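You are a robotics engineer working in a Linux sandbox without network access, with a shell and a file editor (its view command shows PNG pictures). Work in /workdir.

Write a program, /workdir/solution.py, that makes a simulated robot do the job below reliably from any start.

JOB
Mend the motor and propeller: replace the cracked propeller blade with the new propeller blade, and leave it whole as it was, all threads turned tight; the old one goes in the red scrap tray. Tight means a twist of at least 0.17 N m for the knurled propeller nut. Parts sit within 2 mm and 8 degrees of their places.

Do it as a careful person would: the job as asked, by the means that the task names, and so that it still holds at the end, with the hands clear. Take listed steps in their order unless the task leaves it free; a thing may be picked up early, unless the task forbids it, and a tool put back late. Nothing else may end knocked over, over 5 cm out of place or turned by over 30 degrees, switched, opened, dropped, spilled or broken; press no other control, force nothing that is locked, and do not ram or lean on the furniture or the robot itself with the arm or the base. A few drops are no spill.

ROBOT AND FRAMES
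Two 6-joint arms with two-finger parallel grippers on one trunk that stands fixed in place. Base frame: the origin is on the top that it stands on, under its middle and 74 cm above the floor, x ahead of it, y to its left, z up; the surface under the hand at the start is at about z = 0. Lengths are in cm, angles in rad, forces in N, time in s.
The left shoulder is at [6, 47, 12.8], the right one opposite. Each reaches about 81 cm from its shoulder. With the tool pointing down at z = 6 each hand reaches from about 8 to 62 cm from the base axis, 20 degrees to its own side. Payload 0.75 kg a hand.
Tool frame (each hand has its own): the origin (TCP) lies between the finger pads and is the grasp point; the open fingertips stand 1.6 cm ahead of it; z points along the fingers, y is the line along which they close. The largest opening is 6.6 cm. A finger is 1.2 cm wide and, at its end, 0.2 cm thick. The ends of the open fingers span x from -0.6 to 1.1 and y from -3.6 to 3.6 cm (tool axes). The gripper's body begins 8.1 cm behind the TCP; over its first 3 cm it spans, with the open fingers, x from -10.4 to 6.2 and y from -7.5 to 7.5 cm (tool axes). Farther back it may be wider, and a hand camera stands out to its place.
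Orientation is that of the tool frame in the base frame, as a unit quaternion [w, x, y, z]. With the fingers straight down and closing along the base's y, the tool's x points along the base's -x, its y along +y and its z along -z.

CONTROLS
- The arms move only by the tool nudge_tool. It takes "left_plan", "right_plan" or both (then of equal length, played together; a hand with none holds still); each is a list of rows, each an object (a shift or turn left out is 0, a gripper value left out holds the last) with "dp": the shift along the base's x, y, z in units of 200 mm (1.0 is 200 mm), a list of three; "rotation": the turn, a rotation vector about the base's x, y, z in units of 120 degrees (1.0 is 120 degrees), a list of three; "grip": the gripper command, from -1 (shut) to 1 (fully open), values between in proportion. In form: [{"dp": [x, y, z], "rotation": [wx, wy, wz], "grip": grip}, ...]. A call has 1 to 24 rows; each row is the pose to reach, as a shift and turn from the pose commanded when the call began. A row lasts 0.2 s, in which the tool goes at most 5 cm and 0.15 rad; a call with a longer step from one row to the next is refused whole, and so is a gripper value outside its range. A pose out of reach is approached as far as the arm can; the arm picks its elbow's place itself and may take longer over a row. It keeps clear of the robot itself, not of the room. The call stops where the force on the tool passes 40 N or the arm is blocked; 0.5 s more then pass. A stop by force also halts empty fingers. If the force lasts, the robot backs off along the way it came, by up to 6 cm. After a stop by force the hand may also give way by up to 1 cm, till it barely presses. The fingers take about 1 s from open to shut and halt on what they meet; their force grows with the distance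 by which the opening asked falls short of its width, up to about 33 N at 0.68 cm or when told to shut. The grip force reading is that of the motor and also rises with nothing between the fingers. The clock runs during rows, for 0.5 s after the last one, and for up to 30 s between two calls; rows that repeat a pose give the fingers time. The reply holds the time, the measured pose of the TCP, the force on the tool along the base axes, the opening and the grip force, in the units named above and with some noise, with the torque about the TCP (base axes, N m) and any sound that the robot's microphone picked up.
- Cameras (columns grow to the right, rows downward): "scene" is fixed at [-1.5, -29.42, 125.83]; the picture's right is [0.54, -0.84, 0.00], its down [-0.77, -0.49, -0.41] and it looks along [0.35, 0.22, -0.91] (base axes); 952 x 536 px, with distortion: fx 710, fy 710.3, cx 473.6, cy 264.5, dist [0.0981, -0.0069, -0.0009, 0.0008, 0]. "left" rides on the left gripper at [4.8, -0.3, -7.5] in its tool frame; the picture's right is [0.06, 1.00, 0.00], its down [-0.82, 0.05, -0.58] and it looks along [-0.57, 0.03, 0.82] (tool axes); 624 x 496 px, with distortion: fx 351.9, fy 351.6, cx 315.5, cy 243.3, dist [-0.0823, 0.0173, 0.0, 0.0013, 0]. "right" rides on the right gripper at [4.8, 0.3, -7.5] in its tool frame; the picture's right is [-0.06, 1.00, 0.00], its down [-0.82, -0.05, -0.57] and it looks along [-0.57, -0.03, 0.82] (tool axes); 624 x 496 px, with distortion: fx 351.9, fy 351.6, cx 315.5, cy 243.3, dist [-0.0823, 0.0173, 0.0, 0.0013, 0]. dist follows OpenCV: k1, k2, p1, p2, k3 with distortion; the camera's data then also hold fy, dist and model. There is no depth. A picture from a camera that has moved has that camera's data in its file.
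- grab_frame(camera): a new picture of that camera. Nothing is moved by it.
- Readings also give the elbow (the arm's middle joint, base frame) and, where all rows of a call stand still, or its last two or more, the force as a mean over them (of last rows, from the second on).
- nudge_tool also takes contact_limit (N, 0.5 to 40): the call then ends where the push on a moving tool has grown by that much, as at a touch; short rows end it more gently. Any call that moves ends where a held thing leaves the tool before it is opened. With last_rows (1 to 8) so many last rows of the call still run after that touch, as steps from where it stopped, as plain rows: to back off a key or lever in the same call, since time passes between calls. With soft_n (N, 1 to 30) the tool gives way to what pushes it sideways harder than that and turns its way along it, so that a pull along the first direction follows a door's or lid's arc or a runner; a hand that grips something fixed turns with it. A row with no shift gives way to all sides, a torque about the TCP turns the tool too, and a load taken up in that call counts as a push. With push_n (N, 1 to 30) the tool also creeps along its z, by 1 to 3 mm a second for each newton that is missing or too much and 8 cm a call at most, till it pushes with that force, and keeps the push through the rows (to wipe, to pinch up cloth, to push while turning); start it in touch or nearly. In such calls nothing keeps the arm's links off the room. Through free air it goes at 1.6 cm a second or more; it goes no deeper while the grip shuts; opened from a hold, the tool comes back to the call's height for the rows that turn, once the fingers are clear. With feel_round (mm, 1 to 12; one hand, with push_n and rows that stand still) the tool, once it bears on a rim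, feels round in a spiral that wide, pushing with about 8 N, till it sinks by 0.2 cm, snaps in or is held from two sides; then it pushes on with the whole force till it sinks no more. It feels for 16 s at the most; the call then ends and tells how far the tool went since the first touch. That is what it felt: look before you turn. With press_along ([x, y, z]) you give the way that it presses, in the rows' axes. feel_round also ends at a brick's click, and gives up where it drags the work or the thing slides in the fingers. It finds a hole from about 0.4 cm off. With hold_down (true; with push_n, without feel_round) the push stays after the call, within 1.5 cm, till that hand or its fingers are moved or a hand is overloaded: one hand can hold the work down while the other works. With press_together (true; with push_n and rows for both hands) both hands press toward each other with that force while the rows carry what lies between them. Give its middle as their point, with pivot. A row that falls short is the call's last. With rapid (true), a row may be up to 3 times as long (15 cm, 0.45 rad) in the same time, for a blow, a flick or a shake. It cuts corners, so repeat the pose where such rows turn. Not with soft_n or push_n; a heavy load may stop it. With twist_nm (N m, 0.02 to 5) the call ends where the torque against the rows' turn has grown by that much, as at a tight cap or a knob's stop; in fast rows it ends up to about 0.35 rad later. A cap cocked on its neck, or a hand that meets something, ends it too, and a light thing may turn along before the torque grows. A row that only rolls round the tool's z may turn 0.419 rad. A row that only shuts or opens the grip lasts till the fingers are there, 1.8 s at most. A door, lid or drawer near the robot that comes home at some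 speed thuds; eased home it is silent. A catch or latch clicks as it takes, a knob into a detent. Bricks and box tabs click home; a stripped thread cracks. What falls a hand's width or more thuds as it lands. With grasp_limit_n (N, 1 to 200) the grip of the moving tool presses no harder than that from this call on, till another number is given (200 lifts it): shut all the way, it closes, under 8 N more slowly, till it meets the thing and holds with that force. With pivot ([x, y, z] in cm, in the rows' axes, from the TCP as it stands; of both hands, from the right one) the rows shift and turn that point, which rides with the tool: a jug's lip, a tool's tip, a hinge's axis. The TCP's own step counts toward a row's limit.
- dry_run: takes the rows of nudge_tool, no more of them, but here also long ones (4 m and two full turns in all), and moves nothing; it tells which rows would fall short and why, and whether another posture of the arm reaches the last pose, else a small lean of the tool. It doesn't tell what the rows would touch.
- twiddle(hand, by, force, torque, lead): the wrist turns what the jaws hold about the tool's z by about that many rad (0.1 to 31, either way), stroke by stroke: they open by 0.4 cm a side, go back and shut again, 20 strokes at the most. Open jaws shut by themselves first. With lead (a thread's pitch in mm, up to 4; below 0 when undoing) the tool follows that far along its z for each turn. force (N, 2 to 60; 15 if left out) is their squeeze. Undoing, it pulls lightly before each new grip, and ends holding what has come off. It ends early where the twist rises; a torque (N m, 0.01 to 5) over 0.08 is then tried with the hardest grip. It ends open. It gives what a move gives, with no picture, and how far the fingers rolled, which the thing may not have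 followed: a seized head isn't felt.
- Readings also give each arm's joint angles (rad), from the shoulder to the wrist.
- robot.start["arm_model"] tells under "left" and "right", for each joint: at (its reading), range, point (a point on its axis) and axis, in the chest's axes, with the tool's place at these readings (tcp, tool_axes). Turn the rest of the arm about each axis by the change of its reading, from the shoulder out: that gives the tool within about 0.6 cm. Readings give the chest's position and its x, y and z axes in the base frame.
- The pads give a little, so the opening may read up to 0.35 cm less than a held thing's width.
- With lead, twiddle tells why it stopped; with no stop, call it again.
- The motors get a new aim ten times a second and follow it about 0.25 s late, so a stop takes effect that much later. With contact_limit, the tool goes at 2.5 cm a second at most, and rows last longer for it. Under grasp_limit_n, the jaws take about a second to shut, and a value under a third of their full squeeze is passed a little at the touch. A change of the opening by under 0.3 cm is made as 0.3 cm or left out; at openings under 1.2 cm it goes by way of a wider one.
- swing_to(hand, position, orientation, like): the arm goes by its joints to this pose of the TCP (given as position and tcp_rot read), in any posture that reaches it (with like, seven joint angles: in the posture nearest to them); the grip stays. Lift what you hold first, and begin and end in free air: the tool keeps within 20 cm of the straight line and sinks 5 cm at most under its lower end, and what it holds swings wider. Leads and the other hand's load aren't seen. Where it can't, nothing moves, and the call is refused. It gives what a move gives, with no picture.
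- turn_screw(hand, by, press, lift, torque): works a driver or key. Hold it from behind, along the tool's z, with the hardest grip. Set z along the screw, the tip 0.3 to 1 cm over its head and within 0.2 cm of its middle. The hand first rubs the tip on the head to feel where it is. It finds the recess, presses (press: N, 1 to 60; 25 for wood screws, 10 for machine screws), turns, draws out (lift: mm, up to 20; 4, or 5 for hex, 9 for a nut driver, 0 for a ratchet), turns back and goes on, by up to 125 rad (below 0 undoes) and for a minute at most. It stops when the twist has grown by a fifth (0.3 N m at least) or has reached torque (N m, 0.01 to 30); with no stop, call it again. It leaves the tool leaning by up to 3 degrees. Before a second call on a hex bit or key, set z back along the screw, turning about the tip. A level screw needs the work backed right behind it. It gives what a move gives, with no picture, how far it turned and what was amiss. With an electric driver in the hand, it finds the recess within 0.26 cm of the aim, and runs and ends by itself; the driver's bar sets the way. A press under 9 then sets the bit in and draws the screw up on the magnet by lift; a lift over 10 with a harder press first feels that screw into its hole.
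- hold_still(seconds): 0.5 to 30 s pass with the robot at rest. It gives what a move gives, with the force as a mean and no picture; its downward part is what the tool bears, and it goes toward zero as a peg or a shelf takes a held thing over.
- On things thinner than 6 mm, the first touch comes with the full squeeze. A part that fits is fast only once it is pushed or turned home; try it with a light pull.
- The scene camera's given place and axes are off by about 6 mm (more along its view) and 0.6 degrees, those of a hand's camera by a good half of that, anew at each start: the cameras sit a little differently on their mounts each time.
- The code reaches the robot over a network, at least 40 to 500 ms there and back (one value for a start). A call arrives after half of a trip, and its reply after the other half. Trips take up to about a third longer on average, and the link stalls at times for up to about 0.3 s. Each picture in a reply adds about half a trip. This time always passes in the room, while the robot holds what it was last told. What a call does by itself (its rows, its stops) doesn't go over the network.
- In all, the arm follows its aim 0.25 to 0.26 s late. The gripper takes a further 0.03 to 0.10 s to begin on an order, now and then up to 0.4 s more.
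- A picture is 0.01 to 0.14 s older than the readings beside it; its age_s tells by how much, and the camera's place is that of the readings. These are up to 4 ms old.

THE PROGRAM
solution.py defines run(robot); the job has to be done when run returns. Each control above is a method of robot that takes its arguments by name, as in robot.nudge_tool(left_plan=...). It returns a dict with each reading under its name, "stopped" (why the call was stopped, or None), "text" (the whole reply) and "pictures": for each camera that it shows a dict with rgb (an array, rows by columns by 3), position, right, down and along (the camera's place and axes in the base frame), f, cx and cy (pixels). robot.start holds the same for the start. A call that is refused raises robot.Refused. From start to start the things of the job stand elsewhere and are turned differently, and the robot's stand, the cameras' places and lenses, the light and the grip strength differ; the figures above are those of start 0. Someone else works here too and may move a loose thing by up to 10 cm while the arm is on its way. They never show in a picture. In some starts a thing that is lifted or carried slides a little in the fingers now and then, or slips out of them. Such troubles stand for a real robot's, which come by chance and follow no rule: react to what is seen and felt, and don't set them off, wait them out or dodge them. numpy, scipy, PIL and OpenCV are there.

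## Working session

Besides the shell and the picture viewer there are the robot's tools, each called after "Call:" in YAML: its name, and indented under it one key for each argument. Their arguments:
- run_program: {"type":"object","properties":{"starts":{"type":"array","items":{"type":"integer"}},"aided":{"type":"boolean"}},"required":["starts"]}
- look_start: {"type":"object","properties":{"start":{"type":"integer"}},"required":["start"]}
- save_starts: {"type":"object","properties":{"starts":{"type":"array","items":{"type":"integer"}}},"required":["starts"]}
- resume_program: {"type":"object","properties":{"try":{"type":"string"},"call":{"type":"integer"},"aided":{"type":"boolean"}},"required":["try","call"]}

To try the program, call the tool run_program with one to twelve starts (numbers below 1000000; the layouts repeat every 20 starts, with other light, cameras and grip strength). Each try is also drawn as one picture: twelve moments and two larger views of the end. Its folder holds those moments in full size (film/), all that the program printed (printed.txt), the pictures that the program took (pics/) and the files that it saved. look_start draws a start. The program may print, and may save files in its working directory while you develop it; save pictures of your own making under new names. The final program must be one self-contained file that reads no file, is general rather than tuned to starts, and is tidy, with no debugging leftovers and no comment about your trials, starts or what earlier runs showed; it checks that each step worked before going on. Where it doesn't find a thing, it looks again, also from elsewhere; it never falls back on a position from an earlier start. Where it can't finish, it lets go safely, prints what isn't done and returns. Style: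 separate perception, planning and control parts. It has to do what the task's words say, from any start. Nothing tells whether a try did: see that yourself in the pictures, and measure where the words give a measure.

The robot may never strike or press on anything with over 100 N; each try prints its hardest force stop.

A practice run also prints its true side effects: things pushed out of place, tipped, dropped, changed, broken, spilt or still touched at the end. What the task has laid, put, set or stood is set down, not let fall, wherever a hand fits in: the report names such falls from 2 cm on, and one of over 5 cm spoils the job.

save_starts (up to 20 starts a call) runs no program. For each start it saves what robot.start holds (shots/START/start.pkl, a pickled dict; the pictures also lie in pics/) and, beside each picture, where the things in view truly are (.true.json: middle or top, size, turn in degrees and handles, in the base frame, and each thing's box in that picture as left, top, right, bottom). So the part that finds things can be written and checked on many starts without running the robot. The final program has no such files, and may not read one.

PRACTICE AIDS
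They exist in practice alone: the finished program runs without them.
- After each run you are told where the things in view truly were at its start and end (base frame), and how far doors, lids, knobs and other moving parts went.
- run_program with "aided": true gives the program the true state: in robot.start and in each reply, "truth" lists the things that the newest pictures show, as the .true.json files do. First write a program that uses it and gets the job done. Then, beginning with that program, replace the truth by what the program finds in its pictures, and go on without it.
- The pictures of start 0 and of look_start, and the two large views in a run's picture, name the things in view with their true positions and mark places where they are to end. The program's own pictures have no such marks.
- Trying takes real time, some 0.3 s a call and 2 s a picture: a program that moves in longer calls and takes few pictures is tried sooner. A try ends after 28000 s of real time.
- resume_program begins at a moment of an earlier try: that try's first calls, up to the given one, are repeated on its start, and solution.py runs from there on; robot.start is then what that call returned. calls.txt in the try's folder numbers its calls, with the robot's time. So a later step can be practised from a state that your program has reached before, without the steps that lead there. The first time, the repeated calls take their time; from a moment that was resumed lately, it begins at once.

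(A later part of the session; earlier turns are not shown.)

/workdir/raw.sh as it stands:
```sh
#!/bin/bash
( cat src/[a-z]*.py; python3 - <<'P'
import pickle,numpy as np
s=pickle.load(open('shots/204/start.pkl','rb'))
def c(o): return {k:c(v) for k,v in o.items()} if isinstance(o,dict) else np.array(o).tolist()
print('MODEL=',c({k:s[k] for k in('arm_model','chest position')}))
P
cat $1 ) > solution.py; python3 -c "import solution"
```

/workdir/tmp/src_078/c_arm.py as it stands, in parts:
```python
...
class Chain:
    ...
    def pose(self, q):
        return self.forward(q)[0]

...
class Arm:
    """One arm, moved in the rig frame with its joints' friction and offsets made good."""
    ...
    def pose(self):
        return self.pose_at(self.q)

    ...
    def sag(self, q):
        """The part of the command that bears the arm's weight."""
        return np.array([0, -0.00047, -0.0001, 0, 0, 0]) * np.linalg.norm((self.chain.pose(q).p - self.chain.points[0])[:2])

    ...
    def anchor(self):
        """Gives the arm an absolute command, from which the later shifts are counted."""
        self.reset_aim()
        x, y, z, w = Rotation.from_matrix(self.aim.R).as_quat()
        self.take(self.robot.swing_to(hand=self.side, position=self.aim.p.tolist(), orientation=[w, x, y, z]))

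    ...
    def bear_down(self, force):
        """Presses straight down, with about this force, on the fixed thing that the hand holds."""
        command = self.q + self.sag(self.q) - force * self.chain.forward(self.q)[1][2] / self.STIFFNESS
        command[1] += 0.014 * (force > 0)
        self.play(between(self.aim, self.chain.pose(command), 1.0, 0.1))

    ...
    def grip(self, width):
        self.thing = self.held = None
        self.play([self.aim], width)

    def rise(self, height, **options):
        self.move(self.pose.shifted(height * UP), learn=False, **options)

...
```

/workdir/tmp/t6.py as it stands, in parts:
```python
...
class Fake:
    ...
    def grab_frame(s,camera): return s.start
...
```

```bash
cd /workdir && cat src/c_arm.py
```

```text
# ---------------------------------------------------------------------------
# Control: arms and hands
# ---------------------------------------------------------------------------
class Chain:
    """Kinematics of one arm in the base frame."""
    JOINTS = [0, 1, 3, 4, 5, 6]
    SWIVEL = 1.35                       # the first joint's angle at which the elbow comes too near the trunk
    BEND = 0.2                          # the elbow's least angle at which the arm still follows well

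    def __init__(self, start, side):
        model, chest = start['arm_model'][side], np.array(start['chest position'])
        self.home = np.array(model['at'])[self.JOINTS]
        self.range = np.array(model['range'])[self.JOINTS]
        self.range[0] = np.clip(self.range[0], -self.SWIVEL, self.SWIVEL)
        self.range[2, 0] = max(self.range[2, 0], self.BEND)
        self.points = np.array(model['point'])[self.JOINTS] + chest
        self.axes = unit(np.array(model['axis'])[self.JOINTS])
        self.tcp = np.array(model['tcp']) + chest
        self.tool = Rotation.from_matrix(np.array(model['tool_axes']).T).as_matrix()
        self.roll_sign = np.sign(self.axes[5] @ self.tool[:, 2])

    def forward(self, q):
        """The tool's pose and the Jacobian."""
        axes, points, R, t = [], [], np.eye(3), np.zeros(3)
        for axis, point, own in zip(self.axes, self.points, turn(self.axes * (q - self.home)[:, None])):
            axes.append(R @ axis)
            points.append(R @ point + t)
            t, R = t + R @ (point - own @ point), R @ own
        p = R @ self.tcp + t
        return Pose(p, R @ self.tool), np.vstack([np.cross(axes, p - np.array(points)).T, np.transpose(axes)])

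    def pose(self, q):
        return self.forward(q)[0]

    def solve(self, pose, q, shoulder_fixed=False):
        """Joint angles near q for a pose; with a fixed shoulder the place counts before the axes."""
        q, weight = np.array(q, float), np.repeat([1.0, 1.0 if shoulder_fixed else 20.0], 3)
        for _ in range(40):
            now, J = self.forward(q)
            J = J * weight[:, None]
            if shoulder_fixed:
                J[:, 1] = 0
            error = np.r_[pose.p - now.p, turn_of(pose.R @ now.R.T)] * weight
            step = np.linalg.solve(J.T @ J + 0.02 * np.eye(6), J.T @ error)
            q += step * min(1.0, 0.25 / (np.abs(step).max() + 1e-12))
            if np.abs(step).max() < 2e-5:
                break
        return q


class Arm:
    """One arm, moved in the rig frame with its joints' friction and offsets made good."""
    DEAD_BAND = np.array([0.002, 0.0, 0.0, 0.002, 0.0, 0.002])
    STIFFNESS = np.repeat([25000.0, 11000.0], 3)    # N cm a radian
    FRICTION = 110.0                    # of the shoulder, in N cm
    WRIST = 20.0                        # its distance behind the TCP
    TOUCH = 3.5                         # the least push that stands out from the noise
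    BEARING = 9.0                       # an upward force that friction alone does not account for

    def __init__(self, robot, side):
        self.robot, self.side = robot, side
        self.chain = Chain(robot.start, side)
        self.other = None               # the robot's other arm
        self.thing = self.held = None   # what the hand carries, and its pose in the tool frame
        self.errors = np.zeros(9)       # joint offsets, then the rig's x, y and yaw in the base frame
        self.take(robot.start)
        self.reset_aim()

    def take(self, reply):
        read = lambda name: reply[f'{self.side}_{name}']
        w, x, y, z = read('tcp_rot')
        self.q = self.chain.solve(Pose(np.array(read('position')), Rotation.from_quat([x, y, z, w]).as_matrix()),
                                  np.array(read('joint angles'))[Chain.JOINTS])
        self.width, self.force, self.moment = read('gripper_width'), np.array(read('ft_force')), np.array(read('moment'))
        self.heard = reply.get('heard') or ''

    def reset_aim(self):
        """Takes the command to be the one that just keeps the arm where it is."""
        self.trim = np.zeros(6)         # how far each joint's command has to lead
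        self.way = np.zeros(6)          # the way each joint was last sent
        self.aim = self.chain.pose(self.q + self.sag(self.q))

    def pose_at(self, q, errors=None):
        errors = self.errors if errors is None else errors
        return level(at_height(errors[6:8], 0), errors[8]).inverse() @ self.chain.pose(q + errors[:6])

    def joints_for(self, pose, near, shoulder_fixed=False):
        return self.chain.solve(self.rig @ pose, near + self.errors[:6], shoulder_fixed) - self.errors[:6]

    @property
    def rig(self):
        """The rig's pose in the base frame."""
        return level(at_height(self.errors[6:8], 0), self.errors[8])

    @property
    def pose(self):
        return self.pose_at(self.q)

    @property
    def pinch(self):
        return self.pose.carry(PINCH)

    @property
    def shoulder(self):
        return self.rig.inverse().carry(self.chain.points[0])

    @property
    def push(self):
        """The upward force on a sinking tool as the shoulder feels it; the elbow's friction does not show in that."""
        pose, J = self.chain.forward(self.q)
        lever = J[:3, 1] - np.cross(J[3:, 1], self.WRIST * pose.R[:, 2])
        return (lever @ self.force + self.FRICTION) / lever[2]

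    def posture_for(self, pose):
        """Joint angles for a pose, with the elbow up and the forearm not turned over."""
        near = self.chain.home.copy()
        near[0] = bearing(pose.p - self.shoulder) * np.sign(self.chain.axes[0, 2])
        if pose.R[2, 2] > -0.7:
            near[1:] = 0.4, 2.1, 0, -0.8, 0
        near[5] = wrapped(near[5] + self.chain.roll_sign * turn_of(self.pose_at(near).R.T @ pose.R)[2])
        q = self.joints_for(pose, near)
        if abs(wrapped(q[3])) > np.pi / 2:
            q = self.joints_for(pose, q * [1, 1, 1, 1, -1, 1] + [0, 0, 0, np.pi, 0, np.pi])
        return np.r_[q[:3], wrapped(q[3:])]

    def reaches(self, pose, margin=0.05):
        q = self.posture_for(pose)
        inside = np.all((q > self.chain.range[:, 0] + margin) & (q < self.chain.range[:, 1] - margin))
        return inside and np.linalg.norm(self.pose_at(q).p - pose.p) < 0.05

    def within_reach(self, pose):
        """The pose, or the same leaning outward about the fingertips just as far as it takes to reach it."""
        pinch = pose.carry(PINCH)
        hinge = unit(np.cross(pinch - self.shoulder, UP))
        leaning = [pinching(pinch, turn(hinge * lean) @ pose.R) for lean in np.arange(0, 41, 2) * DEG]
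        return next(filter(self.reaches, leaning), pose)

    def sag(self, q):
        """The part of the command that bears the arm's weight."""
        return np.array([0, -0.00047, -0.0001, 0, 0, 0]) * np.linalg.norm((self.chain.pose(q).p - self.chain.points[0])[:2])

    def lead(self, q):
        """Command minus joint angles at rest; the shoulder's friction grows with the weight that it bears."""
        sag = self.sag(q)
        return sag + self.way * (self.DEAD_BAND - sag * [0, 0.85, 0, 0, 0, 0]) + self.trim

    def anchor(self):
        """Gives the arm an absolute command, from which the later shifts are counted."""
        self.reset_aim()
        x, y, z, w = Rotation.from_matrix(self.aim.R).as_quat()
        self.take(self.robot.swing_to(hand=self.side, position=self.aim.p.tolist(), orientation=[w, x, y, z]))

    def play(self, poses, width=None, **options):
        """Sends commanded poses, given in the base frame, as rows; returns False if the robot stopped on the way."""
        for first in range(0, len(poses), 24):
            part = poses[first:first + 24]
            rows = [{'dp': ((p - self.aim.p) / 20).tolist(),
                     'rotation': (turn_of(R @ self.aim.R.T) / (120 * DEG)).tolist()} for p, R in part]
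            if width is not None:
                for row in rows:
                    row['grip'] = float(np.clip(width / 3.3 - 1, -1, 1))
            reply = self.robot.nudge_tool(**{f'{self.side}_plan': rows}, **options)
            self.aim, stopped = part[-1], reply['stopped'] or ''
            for arm in (self, self.other):
                arm.take(reply)
                if stopped:
                    arm.reset_aim()
            if self.thing and not self.carries:
                raise Mishap('a part has slipped out of the fingers')
            if stopped:
                return False
        return True

    def follow(self, path, shoulder_fixed=False, learn=True, rest=0, **options):
        """Leads the joints through a list of angles."""
        poses, last, previous = [], self.q, self.aim
        for q in path:
            moving = np.abs(q - last) > 0.001
            self.way = np.where(moving, np.sign(q - last), self.way)
            last = np.where(moving, q, last)
            if shoulder_fixed:
                self.way[1] = 0
            pose = self.chain.pose(q + self.lead(q))
            poses += between(previous, pose, 4.8, 0.145)
            previous = pose
        done = self.play(poses + poses[-1:] * rest, **options)
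        if done and np.linalg.norm(self.pose_at(path[-1]).p - self.pose.p) > 3 and np.linalg.norm(self.force) < 15:
            self.anchor()
        elif done and learn:
            self.trim = np.clip(self.trim + 0.35 * np.clip(path[-1] - self.q, -0.02, 0.02), -0.04, 0.04)
        return done

    def trace(self, poses, shoulder_fixed=False, **options):
        """Leads the tool through a list of poses."""
        path = [self.q]
        for pose in poses:
            path.append(self.joints_for(pose, path[-1], shoulder_fixed))
        return self.follow(path[1:], shoulder_fixed, **options)

    def move(self, pose, step=3.0, **options):
        """A straight move; a short one leaves the shoulder where it sticks if the tool stays true enough."""
        lean = turn_of(self.pose_at(self.joints_for(pose, self.q, True)).R @ pose.R.T)
        fixed = np.linalg.norm(pose.p - self.pose.p) < 4 and np.linalg.norm(lean) < 0.8 * DEG
        return self.trace(between(self.pose, pose, step, 0.12), fixed, **options)

    def swing(self, pose, **options):
        """A move by the joints, which is safe where the wrist passes through straight or has far to roll."""
        goal = self.posture_for(pose)
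        count = int(np.abs(goal - self.q).max() / 0.1) + 1
        return self.follow([self.q + (goal - self.q) * k / count for k in range(1, count + 1)], **options)

    def settle(self, pose, across=0.1, upright=0.1, tries=10, **options):
        """Moves to a pose, or as low as the hand can go there, and corrects until the readings agree with it."""
        goal = pose
        for left in range(tries, -1, -1):
            if self.force[2] > self.BEARING and 0 < self.pose.p[2] - pose.p[2] < 0.5:
                goal = Pose(at_height(pose.p, self.pose.p[2] + 0.03), pose.R)
            error = goal.p - self.pose.p
            if (np.linalg.norm(error[:2]) < across and abs(error[2]) < upright
                    and np.linalg.norm(turn_of(goal.R @ self.pose.R.T)) < 1.5 * DEG):
                return
            if not left or not self.move(goal, rest=1, **{'step': 1.5, **options}):
                break
        if np.linalg.norm(pose.p - self.pose.p) > 0.7:
            raise Mishap(f'the {self.side} hand does not get to its place')

    def ease(self, p, across, push=TOUCH):
        """Lowers the TCP to p with the shoulder alone, while the wrist keeps it in line with p to within `across`.

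        Returns False if the hand bears on something with this push, or sets off a sound, before it is there.
        """
        command = self.chain.solve(self.aim, self.q)
        for _ in range(45):
            error = self.rig.R @ (p - self.pose.p)
            slack = (0.3 * self.sag(self.q) + self.q - command)[1]
            if error[2] > 0 or slack < -0.03 - 0.002 * push:
                break
            if np.linalg.norm(error[:2]) > across / 2:
                slope = self.chain.forward(self.q + self.errors[:6])[1]
                command[3:5] += np.clip(0.3 * np.linalg.solve(slope[:2, 3:5], error[:2]), -0.005, 0.005)
            if np.linalg.norm(error[:2]) < across:
                command[1] += max(slack, 0.005)
            if not self.play([self.chain.pose(command)] * 2) or self.push > push or self.heard:
                break
        return self.pose.p[2] < p[2]

    def bear_down(self, force):
        """Presses straight down, with about this force, on the fixed thing that the hand holds."""
        command = self.q + self.sag(self.q) - force * self.chain.forward(self.q)[1][2] / self.STIFFNESS
        command[1] += 0.014 * (force > 0)
        self.play(between(self.aim, self.chain.pose(command), 1.0, 0.1))

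    def roll(self, angle, step=0.4, **options):
        """Turns the last joint alone."""
        count = int(abs(angle) / step) + 1
        poses = [self.aim @ level(np.zeros(3), angle * k / count) for k in range(1, count + 1)]
        half = count // 2 if abs(angle) > 3 else 0
        return (not half or self.play(poses[:half], **options)) and self.play(poses[half:], **options)

    def grip(self, width):
        self.thing = self.held = None
        self.play([self.aim], width)

    def rise(self, height, **options):
        self.move(self.pose.shifted(height * UP), learn=False, **options)

    @property
    def carries(self):
        return self.thing is not None and self.width > self.thing.gone

    @property
    def carried(self):
        """The pose of the thing in the hand."""
        return self.pose @ self.held

    @property
    def load(self):
        """Points, in the tool frame, on the outline of what the hand carries."""
        return self.held.carry(self.thing.body) if self.thing else np.zeros((0, 3))


class Hand(Arm):
    """An arm that learns from its camera where it truly is."""
    DRIFT = np.diag(np.r_[[0.004] * 6, 0.03, 0.03, 0.001] ** 2)

    def __init__(self, robot, side):
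        super().__init__(robot, side)
        self.mount = given_mount(side)
        self.brown = None               # the board's colour in this camera
        self.spread = np.diag(np.r_[[0.04] * 6, 1.5, 1.5, 0.06] ** 2)
        read, shown = self.chain.pose(self.q), Picture(robot.start['pictures'][side]).camera @ self.mount.inverse()
        self.bias = Pose(read.p - shown.p, read.R @ shown.R.T)

    def snap(self):
        """A new picture, placed in the rig frame; its camera data also tell how far the arm has crept."""
        picture = Picture(self.robot.grab_frame(camera=self.side)['pictures'][self.side])
        shown = picture.camera @ given_mount(self.side).inverse()
        self.q = self.chain.solve(Pose(shown.p + self.bias.p, self.bias.R @ shown.R), self.q)
        picture.camera = self.pose @ self.mount
        picture.balance(self.brown)
        return picture

    def find_bearings(self):
        """Finds the camera's seat on the hand and the rig's place, both from one picture; returns whether that worked."""
        picture = self.snap()
        mount = find_mount(picture, self.side, self.width)
        if mount is None:
            return False
        self.mount, picture.camera = mount, self.pose @ mount
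        axis = find_rig(picture, [35, 0], 35)
        if axis is None:
            return False
        self.errors[6:8], self.brown = axis[:2], picture.brown
        self.look(fresh_rig_outline, (50, 35, 20, 12, 6, 3, 3))
        return True

    def look(self, outline=rig_outline, reaches=(12, 6, 3, 3)):
        """A new picture with the fingers hidden; the rig's edges in it correct the hand's pose."""
        picture, root = self.snap(), np.linalg.cholesky(self.spread + self.DRIFT)
        for corners in finger_bodies(self.width):
            picture.hide(self.pose.carry(corners))
        camera = lambda x: self.pose_at(self.q, self.errors + root @ x) @ self.mount
        x, spread, picture.agreeing = fit_outline(picture, outline, camera, 9, reaches)
        picture.camera = camera(x)
        self.errors, self.spread = self.errors + root @ x, root @ spread @ root.T
        return picture
```

```bash
cd /workdir && ls runs | tail -20; d=$(ls -d runs/078_start204* | head -1); ls $d; sed -n 345,378p $d/calls.txt | cut -c1-420; cat cl.py
```

```text
077_start194
077_start195
077_start196
077_start197
077_start198
077_start199
078_start200
078_start201
078_start202
078_start203
078_start204
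078_start205
078_start206
078_start207
078_start208
078_start209
078_start210
078_start211
079_start204
081_start204
calls.txt
film
film.png
pics
printed.txt
solution.py
345 457.9 s nudge_tool
346 458.9 s nudge_tool
347 459.8 s nudge_tool
348 460.8 s nudge_tool
349 461.8 s nudge_tool
350 462.8 s nudge_tool
351 463.7 s nudge_tool
352 464.7 s nudge_tool
353 465.7 s nudge_tool
354 466.7 s nudge_tool
355 468.1 s nudge_tool
356 468.9 s nudge_tool
357 469.6 s nudge_tool
358 470.6 s nudge_tool
359 471.6 s nudge_tool
360 472.6 s nudge_tool
361 473.6 s nudge_tool
362 474.5 s nudge_tool
363 475.5 s nudge_tool
364 476.5 s nudge_tool
365 477.5 s nudge_tool
366 478.4 s nudge_tool
367 479.4 s nudge_tool
368 480.4 s nudge_tool
369 481.4 s nudge_tool
370 482.3 s nudge_tool
371 483.3 s nudge_tool
372 484.3 s nudge_tool
373 485.2 s nudge_tool
374 486.2 s nudge_tool
375 487.4 s nudge_tool
376 487.5 s grab_frame
377 488.4 s nudge_tool
378 490.8 s nudge_tool
import pickle,sys,glob,numpy as np
d=glob.glob(f'runs/{sys.argv[1]}*')[0]; a,b=map(int,sys.argv[2].split('-')); side=sys.argv[3] if len(sys.argv)>3 else 'right'
with open(d+'/calls.pkl','rb') as f:
    while True:
        try: n,k,o,r=pickle.load(f)
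        except EOFError: break
        if a<=n<=b: print(n,k[:5],o or '',f"t{r['t']:.0f}",r[side+'_position'],'q6',r[side+'_joint angles'][-1],'F',r[side+'_ft_force'],'M',r[side+'_moment'],'w',r[side+'_gripper_width'],r[side+'_grasp_force'],(r.get('stopped') or '')[:50])
```

```bash
cd /workdir && cat > solution.py <<'E'
def run(robot):
    s=robot.start
    print({k:s.get(k) for k in ('t','right_position','right_gripper_width','right_ft_force')})
    for cam in ('right','left'):
        g=robot.grab_frame(camera=cam)
        for t in g.get('truth') or []:
            if 'blade' in t['name'] or 'hub' in t['name']: print(cam,t['name'],t.get('centre'),t.get('yaw'),t.get('tilt'))
E
```

```text
(no output)
```

Call:
resume_program:
  try: "078_start204"
  call: 371
  aided: true

```text
start 204: the program ran to its end; ended at 484 s after 2 calls; force stops 0; side effects: motor bell is still touched; prop hub is still touched; prop blade is still touched; prop blade is still touched; picture: runs/082_start204/film.png
truly, at the start (base frame, cm): black cross mount middle [33.0, -1.5, 4.8], turned -90.0 degrees; red motor bell middle [33.0, -1.5, 8.8], turned -90.0 degrees; silver drive collar middle [33.0, -1.5, 8.2], turned -90.0 degrees; grey propeller hub middle [33.0, -1.5, 9.2], turned -180.0 degrees; propeller blade middle [41.5, 16.4, 1.5], turned -90.0 degrees; propeller blade middle [36.1, -6.8, 9.3], turned -60.0 degrees; propeller blade middle [36.1, 3.8, 9.3], turned 60.0 degrees; blue hub plate middle [33.0, -1.5, 10.1], turned -90.0 degrees; white spinner back plate middle [33.0, -1.5, 10.9], turned -90.0 degrees; orange spinner middle [33.0, -1.5, 13.3], turned -90.0 degrees; cracked propeller blade middle [26.9, -1.5, 9.3], turned 180.0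 degrees; red scrap tray top [35.5, -15.7, 1.6], turned 18.0 degrees; red scrap tray middle [35.5, -15.7, 2.3], turned -162.0 degrees; motor stand middle [33.0, -1.5, 3.0], turned -90.0 degrees; motor building board middle [37.0, -1.5, 0.6], turned -90.0 degrees; motor leaflet middle [66.0, -5.2, 13.3], turned -90.0 degrees
truly, at the end (base frame, cm): black cross mount middle [32.9, -1.4, 4.8], turned -90.0 degrees; red motor bell middle [32.9, -1.2, 8.8], turned 38.0 degrees; silver drive collar middle [32.9, -1.2, 8.2], turned 41.0 degrees; grey propeller hub middle [32.9, -1.2, 9.2], turned -47.0 degrees; propeller blade middle [40.6, -1.9, 1.5], turned -73.0 degrees; propeller blade middle [34.6, 4.7, 9.1], turned 75.0 degrees; propeller blade middle [27.0, -2.6, 9.2], turned -167.0 degrees; blue hub plate middle [23.4, -10.9, 1.6], turned 38.0 degrees; white spinner back plate middle [37.8, -25.4, 1.7], turned 38.0 degrees; brass washer middle [31.1, -27.1, 1.5], turned 39.0 degrees; knurled propeller nut middle [23.5, -18.9, 1.8], turned 102.0 degrees; orange spinner middle [23.8, -25.7, 3.7], turned 34.0 degrees; cracked propeller blade middle [34.8, -16.1, 1.9], turned 14.0 degrees; red scrap tray top [35.4, -15.2, 1.6], turned 17.0 degrees; motor stand middle [33.0, -1.4, 3.0], turned -90.0 degrees; motor building board middle [37.0, -1.4, 0.6], turned -90.0 degrees
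{'t': 483.3, 'right_position': [34.15, -2.95, 11.59], 'right_gripper_width': 0.0, 'right_ft_force': [0.1, -0.6, 1.8]}
right grey propeller hub [32.9, -1.2, 9.2] -47.0 1
right propeller blade [40.6, -1.9, 1.5] -73.0 175
right propeller blade [34.6, 4.7, 9.1] 75.0 4
right propeller blade [27.0, -2.6, 9.2] -167.0 4
right blue hub plate [23.4, -10.9, 1.6] 38.0 0
right cracked propeller blade [34.8, -16.1, 1.9] 14.0 5
left grey propeller hub [32.9, -1.2, 9.2] -47.0 1
left propeller blade [40.6, -1.9, 1.5] -73.0 175
left propeller blade [34.6, 4.7, 9.1] 75.0 4
left propeller blade [27.0, -2.6, 9.2] -167.0 4
left blue hub plate [23.4, -10.9, 1.6] 38.0 0
left cracked propeller blade [34.8, -16.1, 1.9] 14.0 5
```

Call:
resume_program:
  try: "078_start204"
  call: 357
  aided: true

```text
start 204: the program ran to its end; ended at 470 s after 2 calls; force stops 0; side effects: motor bell is still touched; prop blade is still touched; prop blade is still touched; picture: runs/083_start204/film.png
truly, at the start (base frame, cm): black cross mount middle [33.0, -1.5, 4.8], turned -90.0 degrees; red motor bell middle [33.0, -1.5, 8.8], turned -90.0 degrees; silver drive collar middle [33.0, -1.5, 8.2], turned -90.0 degrees; grey propeller hub middle [33.0, -1.5, 9.2], turned -180.0 degrees; propeller blade middle [41.5, 16.4, 1.5], turned -90.0 degrees; propeller blade middle [36.1, -6.8, 9.3], turned -60.0 degrees; propeller blade middle [36.1, 3.8, 9.3], turned 60.0 degrees; blue hub plate middle [33.0, -1.5, 10.1], turned -90.0 degrees; white spinner back plate middle [33.0, -1.5, 10.9], turned -90.0 degrees; orange spinner middle [33.0, -1.5, 13.3], turned -90.0 degrees; cracked propeller blade middle [26.9, -1.5, 9.3], turned 180.0 degrees; red scrap tray top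 [35.5, -15.7, 1.6], turned 18.0 degrees; red scrap tray middle [35.5, -15.7, 2.3], turned -162.0 degrees; motor stand middle [33.0, -1.5, 3.0], turned -90.0 degrees; motor building board middle [37.0, -1.5, 0.6], turned -90.0 degrees; motor leaflet middle [66.0, -5.2, 13.3], turned -90.0 degrees
truly, at the end (base frame, cm): black cross mount middle [32.9, -1.4, 4.8], turned -90.0 degrees; red motor bell middle [32.9, -1.2, 8.8], turned 38.0 degrees; silver drive collar middle [32.9, -1.2, 8.2], turned 41.0 degrees; grey propeller hub middle [32.9, -1.2, 9.2], turned -47.0 degrees; propeller blade middle [36.9, -5.8, 8.5], turned -49.0 degrees; propeller blade middle [34.6, 4.7, 9.1], turned 75.0 degrees; propeller blade middle [27.0, -2.6, 9.2], turned -167.0 degrees; blue hub plate middle [23.4, -10.9, 1.6], turned 38.0 degrees; white spinner back plate middle [37.8, -25.4, 1.7], turned 38.0 degrees; brass washer middle [31.1, -27.1, 1.5], turned 39.0 degrees; knurled propeller nut middle [23.5, -18.9, 1.8], turned 102.0 degrees; orange spinner middle [23.8, -25.7, 3.7], turned 34.0 degrees; cracked propeller blade middle [34.8, -16.1, 1.9], turned 14.0 degrees; red scrap tray top [35.4, -15.2, 1.6], turned 17.0 degrees; motor stand middle [33.0, -1.4, 3.0], turned -90.0 degrees; motor building board middle [37.0, -1.4, 0.6], turned -90.0 degrees
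{'t': 469.6, 'right_position': [34.24, -2.94, 13.77], 'right_gripper_width': 1.61, 'right_ft_force': [0.9, -0.3, -4.0]}
right grey propeller hub [32.9, -1.2, 9.2] -47.0 1
right propeller blade [36.9, -5.8, 8.5] -49.0 15
right propeller blade [34.6, 4.7, 9.1] 75.0 4
right propeller blade [27.0, -2.6, 9.2] -167.0 4
right blue hub plate [23.4, -10.9, 1.6] 38.0 0
right cracked propeller blade [34.8, -16.1, 1.9] 14.0 5
left grey propeller hub [32.9, -1.2, 9.2] -47.0 1
left propeller blade [36.9, -5.8, 8.5] -49.0 15
left propeller blade [34.6, 4.7, 9.1] 75.0 4
left propeller blade [27.0, -2.6, 9.2] -167.0 4
left blue hub plate [23.4, -10.9, 1.6] 38.0 0
left cracked propeller blade [34.8, -16.1, 1.9] 14.0 5
```

Call:
resume_program:
  try: "078_start204"
  call: 355
  aided: true

```text
start 204: the program ran to its end; ended at 468 s after 2 calls; force stops 0; side effects: motor bell is still touched; prop blade is still touched; prop blade is still touched; picture: runs/084_start204/film.png
truly, at the start (base frame, cm): black cross mount middle [33.0, -1.5, 4.8], turned -90.0 degrees; red motor bell middle [33.0, -1.5, 8.8], turned -90.0 degrees; silver drive collar middle [33.0, -1.5, 8.2], turned -90.0 degrees; grey propeller hub middle [33.0, -1.5, 9.2], turned -180.0 degrees; propeller blade middle [41.5, 16.4, 1.5], turned -90.0 degrees; propeller blade middle [36.1, -6.8, 9.3], turned -60.0 degrees; propeller blade middle [36.1, 3.8, 9.3], turned 60.0 degrees; blue hub plate middle [33.0, -1.5, 10.1], turned -90.0 degrees; white spinner back plate middle [33.0, -1.5, 10.9], turned -90.0 degrees; orange spinner middle [33.0, -1.5, 13.3], turned -90.0 degrees; cracked propeller blade middle [26.9, -1.5, 9.3], turned 180.0 degrees; red scrap tray top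 [35.5, -15.7, 1.6], turned 18.0 degrees; red scrap tray middle [35.5, -15.7, 2.3], turned -162.0 degrees; motor stand middle [33.0, -1.5, 3.0], turned -90.0 degrees; motor building board middle [37.0, -1.5, 0.6], turned -90.0 degrees; motor leaflet middle [66.0, -5.2, 13.3], turned -90.0 degrees
truly, at the end (base frame, cm): black cross mount middle [32.9, -1.4, 4.8], turned -90.0 degrees; red motor bell middle [32.9, -1.2, 8.8], turned 38.0 degrees; silver drive collar middle [32.9, -1.2, 8.2], turned 41.0 degrees; grey propeller hub middle [32.9, -1.2, 9.2], turned -47.0 degrees; propeller blade middle [37.0, -5.7, 8.7], turned -48.0 degrees; propeller blade middle [34.6, 4.7, 9.1], turned 75.0 degrees; propeller blade middle [27.0, -2.6, 9.2], turned -167.0 degrees; blue hub plate middle [23.4, -10.9, 1.6], turned 38.0 degrees; white spinner back plate middle [37.8, -25.4, 1.7], turned 38.0 degrees; brass washer middle [31.1, -27.1, 1.5], turned 39.0 degrees; knurled propeller nut middle [23.5, -18.9, 1.8], turned 102.0 degrees; orange spinner middle [23.8, -25.7, 3.7], turned 34.0 degrees; cracked propeller blade middle [34.8, -16.1, 1.9], turned 14.0 degrees; red scrap tray top [35.4, -15.2, 1.6], turned 17.0 degrees; motor stand middle [33.0, -1.4, 3.0], turned -90.0 degrees; motor building board middle [37.0, -1.4, 0.6], turned -90.0 degrees
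{'t': 468.1, 'right_position': [34.49, -3.38, 11.56], 'right_gripper_width': 1.61, 'right_ft_force': [0.0, -0.8, -0.5]}
right grey propeller hub [32.9, -1.2, 9.2] -47.0 1
right propeller blade [37.0, -5.7, 8.7] -48.0 12
right propeller blade [34.6, 4.7, 9.1] 75.0 4
right propeller blade [27.0, -2.6, 9.2] -167.0 4
right blue hub plate [23.4, -10.9, 1.6] 38.0 0
right cracked propeller blade [34.8, -16.1, 1.9] 14.0 5
left grey propeller hub [32.9, -1.2, 9.2] -47.0 1
left propeller blade [37.0, -5.7, 8.7] -48.0 13
left propeller blade [34.6, 4.7, 9.1] 75.0 4
left propeller blade [27.0, -2.6, 9.2] -167.0 4
left blue hub plate [23.4, -10.9, 1.6] 38.0 0
left cracked propeller blade [34.8, -16.1, 1.9] 14.0 5
```

Call:
resume_program:
  try: "078_start204"
  call: 354
  aided: true

```text
start 204: the program ran to its end; ended at 467 s after 2 calls; force stops 0; side effects: motor bell is still touched; prop hub is still touched; prop blade is still touched; prop blade is still touched; prop blade is still touched; picture: runs/085_start204/film.png
truly, at the start (base frame, cm): black cross mount middle [33.0, -1.5, 4.8], turned -90.0 degrees; red motor bell middle [33.0, -1.5, 8.8], turned -90.0 degrees; silver drive collar middle [33.0, -1.5, 8.2], turned -90.0 degrees; grey propeller hub middle [33.0, -1.5, 9.2], turned -180.0 degrees; propeller blade middle [41.5, 16.4, 1.5], turned -90.0 degrees; propeller blade middle [36.1, -6.8, 9.3], turned -60.0 degrees; propeller blade middle [36.1, 3.8, 9.3], turned 60.0 degrees; blue hub plate middle [33.0, -1.5, 10.1], turned -90.0 degrees; white spinner back plate middle [33.0, -1.5, 10.9], turned -90.0 degrees; orange spinner middle [33.0, -1.5, 13.3], turned -90.0 degrees; cracked propeller blade middle [26.9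, -1.5, 9.3], turned 180.0 degrees; red scrap tray top [35.5, -15.7, 1.6], turned 18.0 degrees; red scrap tray middle [35.5, -15.7, 2.3], turned -162.0 degrees; motor stand middle [33.0, -1.5, 3.0], turned -90.0 degrees; motor building board middle [37.0, -1.5, 0.6], turned -90.0 degrees; motor leaflet middle [66.0, -5.2, 13.3], turned -90.0 degrees
truly, at the end (base frame, cm): black cross mount middle [32.9, -1.4, 4.7], turned -90.0 degrees; red motor bell middle [32.9, -1.2, 8.8], turned 38.0 degrees; silver drive collar middle [32.9, -1.2, 8.2], turned 38.0 degrees; grey propeller hub middle [32.9, -1.3, 9.2], turned -52.0 degrees; propeller blade middle [36.7, -6.1, 9.8], turned -52.0 degrees; propeller blade middle [35.0, 4.5, 9.2], turned 70.0 degrees; propeller blade middle [26.8, -2.0, 9.2], turned -174.0 degrees; blue hub plate middle [23.4, -10.9, 1.6], turned 38.0 degrees; white spinner back plate middle [37.8, -25.4, 1.7], turned 38.0 degrees; brass washer middle [31.1, -27.1, 1.5], turned 39.0 degrees; knurled propeller nut middle [23.5, -18.9, 1.8], turned 102.0 degrees; orange spinner middle [23.8, -25.7, 3.7], turned 34.0 degrees; cracked propeller blade middle [34.8, -16.1, 1.9], turned 14.0 degrees; red scrap tray top [35.4, -15.2, 1.6], turned 17.0 degrees; motor stand middle [33.0, -1.4, 3.0], turned -90.0 degrees; motor building board middle [37.0, -1.4, 0.6], turned -90.0 degrees
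{'t': 466.7, 'right_position': [34.48, -3.35, 11.55], 'right_gripper_width': 1.01, 'right_ft_force': [-6.1, -8.7, 0.1]}
right grey propeller hub [32.9, -1.3, 9.2] -52.0 0
right propeller blade [36.7, -6.1, 9.8] -52.0 2
right propeller blade [35.0, 4.5, 9.2] 70.0 3
right propeller blade [26.8, -2.0, 9.2] -174.0 3
right blue hub plate [23.4, -10.9, 1.6] 38.0 0
right cracked propeller blade [34.8, -16.1, 1.9] 14.0 5
left grey propeller hub [32.9, -1.3, 9.2] -52.0 0
left propeller blade [36.7, -6.1, 9.8] -52.0 2
left propeller blade [35.0, 4.5, 9.2] 70.0 3
left propeller blade [26.8, -2.0, 9.2] -174.0 3
left blue hub plate [23.4, -10.9, 1.6] 38.0 0
left cracked propeller blade [34.8, -16.1, 1.9] 14.0 5
```

```bash
cd /workdir && ls runs/083_start204/pics runs/085_start204/pics; python3 - <<'E'
from PIL import Image
import glob
ims=[]
for r in ('085','084','083'):
    f=sorted(glob.glob(f'runs/{r}_start204/pics/*left*.png'))[-1]
    ims.append(Image.open(f).convert('RGB'))
W=Image.new('RGB',(624*3,496))
for i,im in enumerate(ims): W.paste(im.crop((156,130,468,378)).resize((624,496),Image.LANCZOS),(624*i,0))
W.save('tmp/m.png')
E
grep -n "class Blade" -A48 src/b3_things.py | cut -c1-170; grep -n "def hub_outline" -B1 -A14 src/b2_rig.py
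```

```text
runs/083_start204/pics:
402_right.json
402_right.png
403_left.json
403_left.png

runs/085_start204/pics:
399_right.json
399_right.png
400_left.json
400_left.png
54:class Blade:
55-    """A propeller blade; its origin is the upper end of the hole in its root, x points to the tip."""
56-    SHAPE = ((1.2, 0.55), (2.3, 0.73), (4.5, 1.09), (6.9, 1.0), (8.4, 0.9), (9.15, 0.78), (10.15, 0.3))
57-    TWIST = turn([22 * DEG, 0, 0])      # of the foil at its neck
58-    origin = 0.87
59-    middle = 3.5
60-    height = 1.0
61-    narrowest, gone, width = 0.88, EMPTY, 1.03
62-    face = 0.5
63-    least = 0.4
64-    yaws = np.arange(0, 360, 4) * DEG
65-    leeway = (0.3, 0.3, 0.03, 0.2, 0.5, 3)
66-    opening = 2.8
67-
68-    def __init__(self, name):
69-        self.name = name
70-        side = np.array([[x, -y, -0.36] for x, y in self.SHAPE])
71-        self.shape = np.vstack([side, side[::-1] * [1, -1, 1]])
72-        self.body = along(np.vstack([[-0.6, -0.55, 0], self.shape * [1, 1, 0], [-0.6, 0.55, 0]]), 1.0)[0]
73-        strip = lambda start, end, *sides: np.array([[x, y, 0] for x in np.linspace(start, end, 24) for y in sides])
74-        self.marks = [(strip(-0.3, 8.7, -0.3, 0.3), is_black), (strip(9.3, 9.9, -0.2, 0.2), is_yellow),
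75-                      (np.vstack([strip(0, 10, -1.8, 1.8), strip(-1.5, -1.0, 0), strip(10.7, 11.2, 0)]), is_floor)]
76-
77-    @staticmethod
78-    def root_outline(eye):
79-        return [(*along(oblong(1.75, 1.1, 0, 0.275), 0.1, 0.15), any_edge),
80-                (*along(oblong(0.42, 0.42, 0), 0.05, 0.1), any_edge)]
81-
82-    def outline(self, eye):
83-        tip = self.shape[self.shape[:, 0] >= self.SHAPE[-3][0]]
84-        points, directions = along(self.shape, 0.25)
85-        foil = (points[:, 0] > 2) & (points[:, 0] < tip[0, 0] - 0.2)
86-        return self.root_outline(eye) + [(points[foil], directions[foil], darker_edge),
87-                                         (*along(np.vstack([tip, tip[:1]]), 0.15, 0.1), edge_of(is_yellow))]
88-
89-    def is_at(self, picture, pose):
90-        """Whether foil and tip show where they should for a blade that has play on its pin and droops."""
91-        poses = [pose @ level(-1.2 * UP, yaw * DEG) for yaw in (-4, 0, 4)]
92-        return any(all(picture.share(pose.carry(points), colour) > 0.5 for points, colour in self.marks[:2]) for pose in poses)
93-
94-    @staticmethod
95-    def grasp(pose, out, below, dip, turned=0.0):
96-        return pinching(pose.p + out * heading(pose.yaw) - below * UP, tool_facing(pose.yaw + turned, dip))
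97-
98-
99:class BladeEnd(Blade):
100-    """The outer half of a blade, which is near the floor even where the root has come to lie on something."""
101-    OUT = 6.3                           # how far its origin is from the blade's own
102-    ROOT = level([-OUT, 0, 0])
103-    middle = 1.0
104-    height = 2.5
105-    width = 1.8
106-    opening = 3.2
107-
108-    def __init__(self):
109-        super().__init__('end of the blade')
110-        self.body = self.ROOT.carry(self.body)
111-        self.marks = [(self.ROOT.carry(points[points[:, 0] > 5]), colour) for points, colour in self.marks]
112-
113-    def outline(self, eye):
114-        return [(self.ROOT.carry(points[points[:, 0] > 5]), directions[points[:, 0] > 5], test)
115-                for points, directions, test in super().outline(eye)[-2:]]
116-
117-
118-class Tray:
119-    """The scrap tray; its origin is the middle of its foot, x runs along it."""
120-    name = 'scrap tray'
121-    LENGTH, WIDTH, FLOOR = 14.5, 8.5, 0.4
122-    origin = 0.0
123-    middle = 0.0
124-    face = 2.2
125-    least = 0.55
126-    yaws = np.arange(0, 180, 4) * DEG
127-    leeway = (0.5, 0.5, 0.03, 0.2, 0.2, 4)
128-
129-    def __init__(self):
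130-        rim = lambda extra: along(oblong(self.LENGTH + 2 * extra, self.WIDTH + 2 * extra, self.face), 0.5)[0]
131-        self.body = rim(0)
132-        self.marks = [(np.vstack([rim(-0.5), rim(-1.2)]), is_red), (rim(0.9), lambda tone: 1 - is_red(tone))]
133-
134-    def outline(self, eye):
135-        points, directions = along(oblong(self.LENGTH, self.WIDTH, self.face), 0.3, 1.0)
136-        far = ((eye - points) * np.cross(directions, UP)).sum(1) < 0.5
137-        return [(points[far], directions[far], edge_of(is_red))]
138-
139-    def is_at(self, picture, pose):
140-        return all(picture.share(pose.carry(points), colour) > 0.7 for points, colour in self.marks)
141-
142-
143-SPINNER = Knob('spinner', is_orange, 10.85, ((2.47, 0), (2.47, 0.8), (2.4, 1.6), (2.22, 2.4), (1.95, 3.1), (1.63, 3.7),
144-                                             (1.26, 4.2), (0.88, 4.6), (0.55, 4.85), (0.05, 5.0)), 0, 0.5, 4.9)
145-NUT = Knob('nut', is_steel, 12.0, ((1.23, 0), (1.23, 1.1)), 0.455, 0.15, 2.35)
146-WASHER = Disc('washer', is_brass, 11.4, ((0.88, 0), (0.88, 0.6)), 0.45, 0.1, 1.6)
147-BACK_PLATE = Disc('back plate', is_white, 10.5, ((2.5, 0), (2.5, 0.4), (2.1, 0.9)), 0.42, 0.0, 4.88)
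```

View /workdir/tmp/m.png

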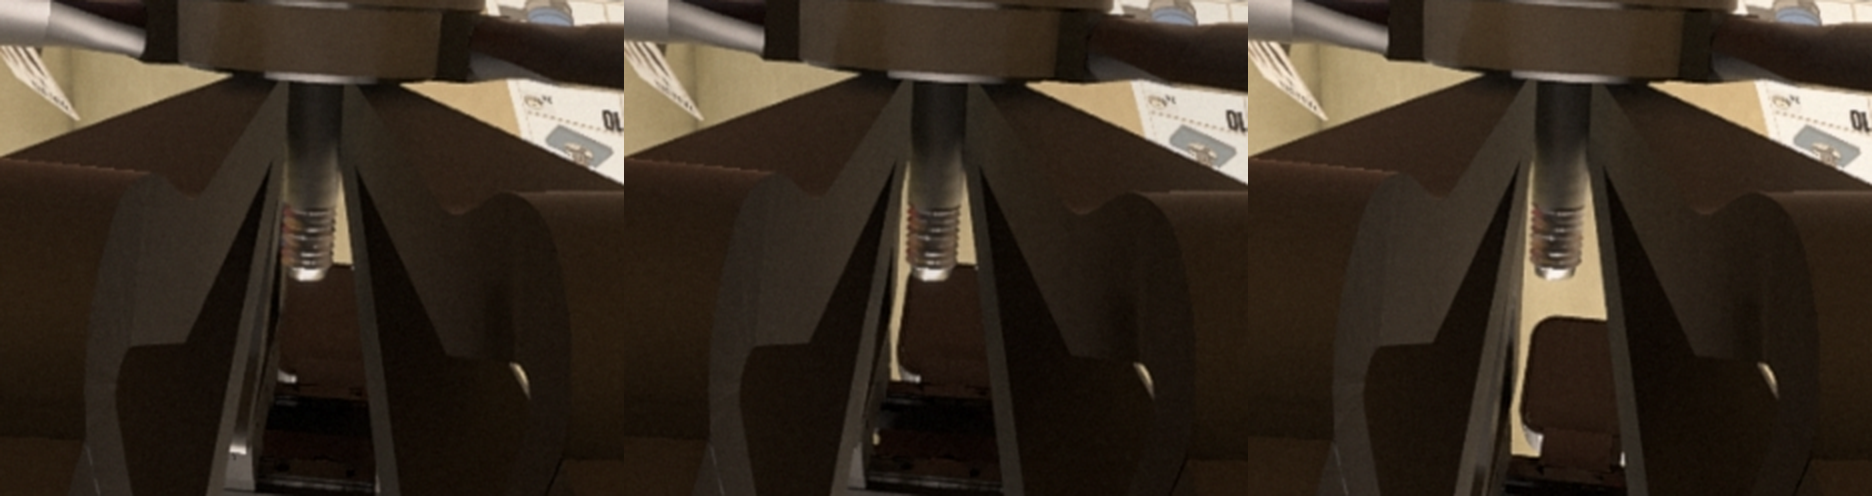

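```bash
cd /workdir && cat > solution.py <<'E'
def run(robot):
    for k in range(10):
        g=robot.grab_frame(camera='right')
        for t in g.get('truth') or []:
            if t['name']=='propeller blade' and t['centre'][0]>32 and t['centre'][1]<2: print(k,t.get('centre'),t.get('yaw'),t.get('tilt'))
        robot.hold_still(seconds=1.0)
E

```

```text
(no output)
```

Call:
resume_program:
  try: "078_start204"
  call: 357
  aided: true

```text
start 204: the program ran to its end; ended at 486 s after 20 calls; force stops 0; side effects: motor bell is still touched; prop blade is still touched; prop blade is still touched; picture: runs/086_start204/film.png
truly, at the start (base frame, cm): black cross mount middle [33.0, -1.5, 4.8], turned -90.0 degrees; red motor bell middle [33.0, -1.5, 8.8], turned -90.0 degrees; silver drive collar middle [33.0, -1.5, 8.2], turned -90.0 degrees; grey propeller hub middle [33.0, -1.5, 9.2], turned -180.0 degrees; propeller blade middle [41.5, 16.4, 1.5], turned -90.0 degrees; propeller blade middle [36.1, -6.8, 9.3], turned -60.0 degrees; propeller blade middle [36.1, 3.8, 9.3], turned 60.0 degrees; blue hub plate middle [33.0, -1.5, 10.1], turned -90.0 degrees; white spinner back plate middle [33.0, -1.5, 10.9], turned -90.0 degrees; orange spinner middle [33.0, -1.5, 13.3], turned -90.0 degrees; cracked propeller blade middle [26.9, -1.5, 9.3], turned 180.0 degrees; red scrap tray top [35.5, -15.7, 1.6], turned 18.0 degrees; red scrap tray middle [35.5, -15.7, 2.3], turned -162.0 degrees; motor stand middle [33.0, -1.5, 3.0], turned -90.0 degrees; motor building board middle [37.0, -1.5, 0.6], turned -90.0 degrees; motor leaflet middle [66.0, -5.2, 13.3], turned -90.0 degrees
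truly, at the end (base frame, cm): black cross mount middle [32.9, -1.4, 4.8], turned -90.0 degrees; red motor bell middle [32.9, -1.2, 8.8], turned 38.0 degrees; silver drive collar middle [32.9, -1.2, 8.2], turned 41.0 degrees; grey propeller hub middle [32.9, -1.2, 9.2], turned -47.0 degrees; propeller blade middle [39.3, -3.2, 1.5], turned -84.0 degrees; propeller blade middle [34.6, 4.7, 9.1], turned 75.0 degrees; propeller blade middle [27.0, -2.6, 9.2], turned -167.0 degrees; blue hub plate middle [23.4, -10.9, 1.6], turned 38.0 degrees; white spinner back plate middle [37.8, -25.4, 1.7], turned 38.0 degrees; brass washer middle [31.1, -27.1, 1.5], turned 39.0 degrees; knurled propeller nut middle [23.5, -18.9, 1.8], turned 102.0 degrees; orange spinner middle [23.8, -25.7, 3.7], turned 34.0 degrees; cracked propeller blade middle [34.8, -16.1, 1.9], turned 14.0 degrees; red scrap tray top [35.4, -15.2, 1.6], turned 17.0 degrees; motor stand middle [33.0, -1.4, 3.0], turned -90.0 degrees; motor building board middle [37.0, -1.4, 0.6], turned -90.0 degrees
0 [36.9, -5.8, 8.5] -49.0 15
1 [36.9, -5.7, 8.3] -49.0 19
2 [36.7, -5.5, 7.6] -49.0 28
3 [39.2, -3.2, 1.5] -84.0 5
4 [39.3, -3.2, 1.5] -84.0 5
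5 [39.3, -3.2, 1.5] -84.0 5
6 [39.3, -3.2, 1.5] -84.0 5
7 [39.3, -3.2, 1.5] -84.0 5
8 [39.3, -3.2, 1.5] -84.0 5
9 [39.3, -3.2, 1.5] -84.0 5
```

```bash
cd /workdir && cat > x1.py <<'E'
np.set_printoptions(suppress=True,precision=2)
def setup(robot):
    robot.start.update(MODEL)
    h,l=Arm(robot,'right'),Arm(robot,'left'); h.other,l.other=l,h
    h.aim=h.chain.pose(h.q+h.sag(h.q)+[0,0.012,0,0,0,0])
    def show(tag):
        g=robot.grab_frame(camera='right'); o=''
        for t in g.get('truth') or []:
            if t['name'] in ('propeller blade','grey propeller hub') and 'centre' in t and t['centre'][0]>32 and t['centre'][1]<2: o+=f" | {t['centre']} y{t.get('yaw')} t{t.get('tilt')}"
        print(tag,h.pose.p,h.force,o)
    return h,show
def run(robot):
    h,show=setup(robot); show('start')
    h.anchor(); show('anchored')
    h.bear_down(0); show('eased')
    h.grip(1.6); show('released'); h.rise(1.5); show('risen')
    for k in range(3):
        robot.hold_still(seconds=5); show('wait')
E
./raw.sh x1.py
```

```text
(no output)
```

Call:
resume_program:
  try: "078_start204"
  call: 354
  aided: true

```text
start 204: the program ran to its end; ended at 488 s after 15 calls; force stops 0; side effects: motor bell is still touched; prop blade is still touched; prop blade is still touched; picture: runs/087_start204/film.png
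truly, at the start (base frame, cm): black cross mount middle [33.0, -1.5, 4.8], turned -90.0 degrees; red motor bell middle [33.0, -1.5, 8.8], turned -90.0 degrees; silver drive collar middle [33.0, -1.5, 8.2], turned -90.0 degrees; grey propeller hub middle [33.0, -1.5, 9.2], turned -180.0 degrees; propeller blade middle [41.5, 16.4, 1.5], turned -90.0 degrees; propeller blade middle [36.1, -6.8, 9.3], turned -60.0 degrees; propeller blade middle [36.1, 3.8, 9.3], turned 60.0 degrees; blue hub plate middle [33.0, -1.5, 10.1], turned -90.0 degrees; white spinner back plate middle [33.0, -1.5, 10.9], turned -90.0 degrees; orange spinner middle [33.0, -1.5, 13.3], turned -90.0 degrees; cracked propeller blade middle [26.9, -1.5, 9.3], turned 180.0 degrees; red scrap tray top [35.5, -15.7, 1.6], turned 18.0 degrees; red scrap tray middle [35.5, -15.7, 2.3], turned -162.0 degrees; motor stand middle [33.0, -1.5, 3.0], turned -90.0 degrees; motor building board middle [37.0, -1.5, 0.6], turned -90.0 degrees; motor leaflet middle [66.0, -5.2, 13.3], turned -90.0 degrees
truly, at the end (base frame, cm): black cross mount middle [32.9, -1.4, 4.8], turned -90.0 degrees; red motor bell middle [32.9, -1.2, 8.8], turned 38.0 degrees; silver drive collar middle [32.9, -1.2, 8.2], turned 39.0 degrees; grey propeller hub middle [32.9, -1.3, 9.2], turned -52.0 degrees; propeller blade middle [36.7, -6.0, 9.1], turned -51.0 degrees; propeller blade middle [35.1, 4.5, 9.1], turned 70.0 degrees; propeller blade middle [26.8, -1.9, 9.1], turned -174.0 degrees; blue hub plate middle [23.4, -10.9, 1.6], turned 38.0 degrees; white spinner back plate middle [37.8, -25.4, 1.7], turned 38.0 degrees; brass washer middle [31.1, -27.1, 1.5], turned 39.0 degrees; knurled propeller nut middle [23.5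, -18.9, 1.8], turned 102.0 degrees; orange spinner middle [23.8, -25.7, 3.7], turned 34.0 degrees; cracked propeller blade middle [34.8, -16.1, 1.9], turned 14.0 degrees; red scrap tray top [35.4, -15.2, 1.6], turned 17.0 degrees; motor stand middle [33.0, -1.4, 3.0], turned -90.0 degrees; motor building board middle [37.0, -1.4, 0.6], turned -90.0 degrees
start [34.48 -3.35 11.55] [-6.1 -8.7  0.1]  | [32.9, -1.3, 9.2] y-52.0 t0 | [36.7, -6.1, 9.8] y-52.0 t2
anchored [34.48 -3.35 11.56] [-2.8 -3.3 -2.8]  | [32.9, -1.3, 9.2] y-52.0 t1 | [36.7, -6.1, 9.8] y-52.0 t2
eased [34.47 -3.36 11.58] [-3.2 -3.9 -2.3]  | [32.9, -1.3, 9.2] y-52.0 t1 | [36.7, -6.1, 9.8] y-52.0 t2
released [34.44 -3.33 11.59] [0.  1.  0.6]  | [32.9, -1.3, 9.2] y-52.0 t1 | [36.7, -6.1, 9.1] y-51.0 t5
risen [34.48 -3.4  12.89] [-4.1 -5.  -2.8]  | [32.9, -1.3, 9.2] y-52.0 t1 | [36.7, -6.1, 9.1] y-51.0 t5
wait [34.48 -3.4  12.89] [-4.1 -5.  -2.8]  | [32.9, -1.3, 9.2] y-52.0 t1 | [36.7, -6.1, 9.1] y-51.0 t5
wait [34.48 -3.4  12.89] [-4.1 -5.  -2.8]  | [32.9, -1.3, 9.2] y-52.0 t1 | [36.7, -6.0, 9.1] y-51.0 t5
wait [34.48 -3.4  12.89] [-4.1 -5.  -2.8]  | [32.9, -1.3, 9.2] y-52.0 t1 | [36.7, -6.0, 9.1] y-51.0 t5
```

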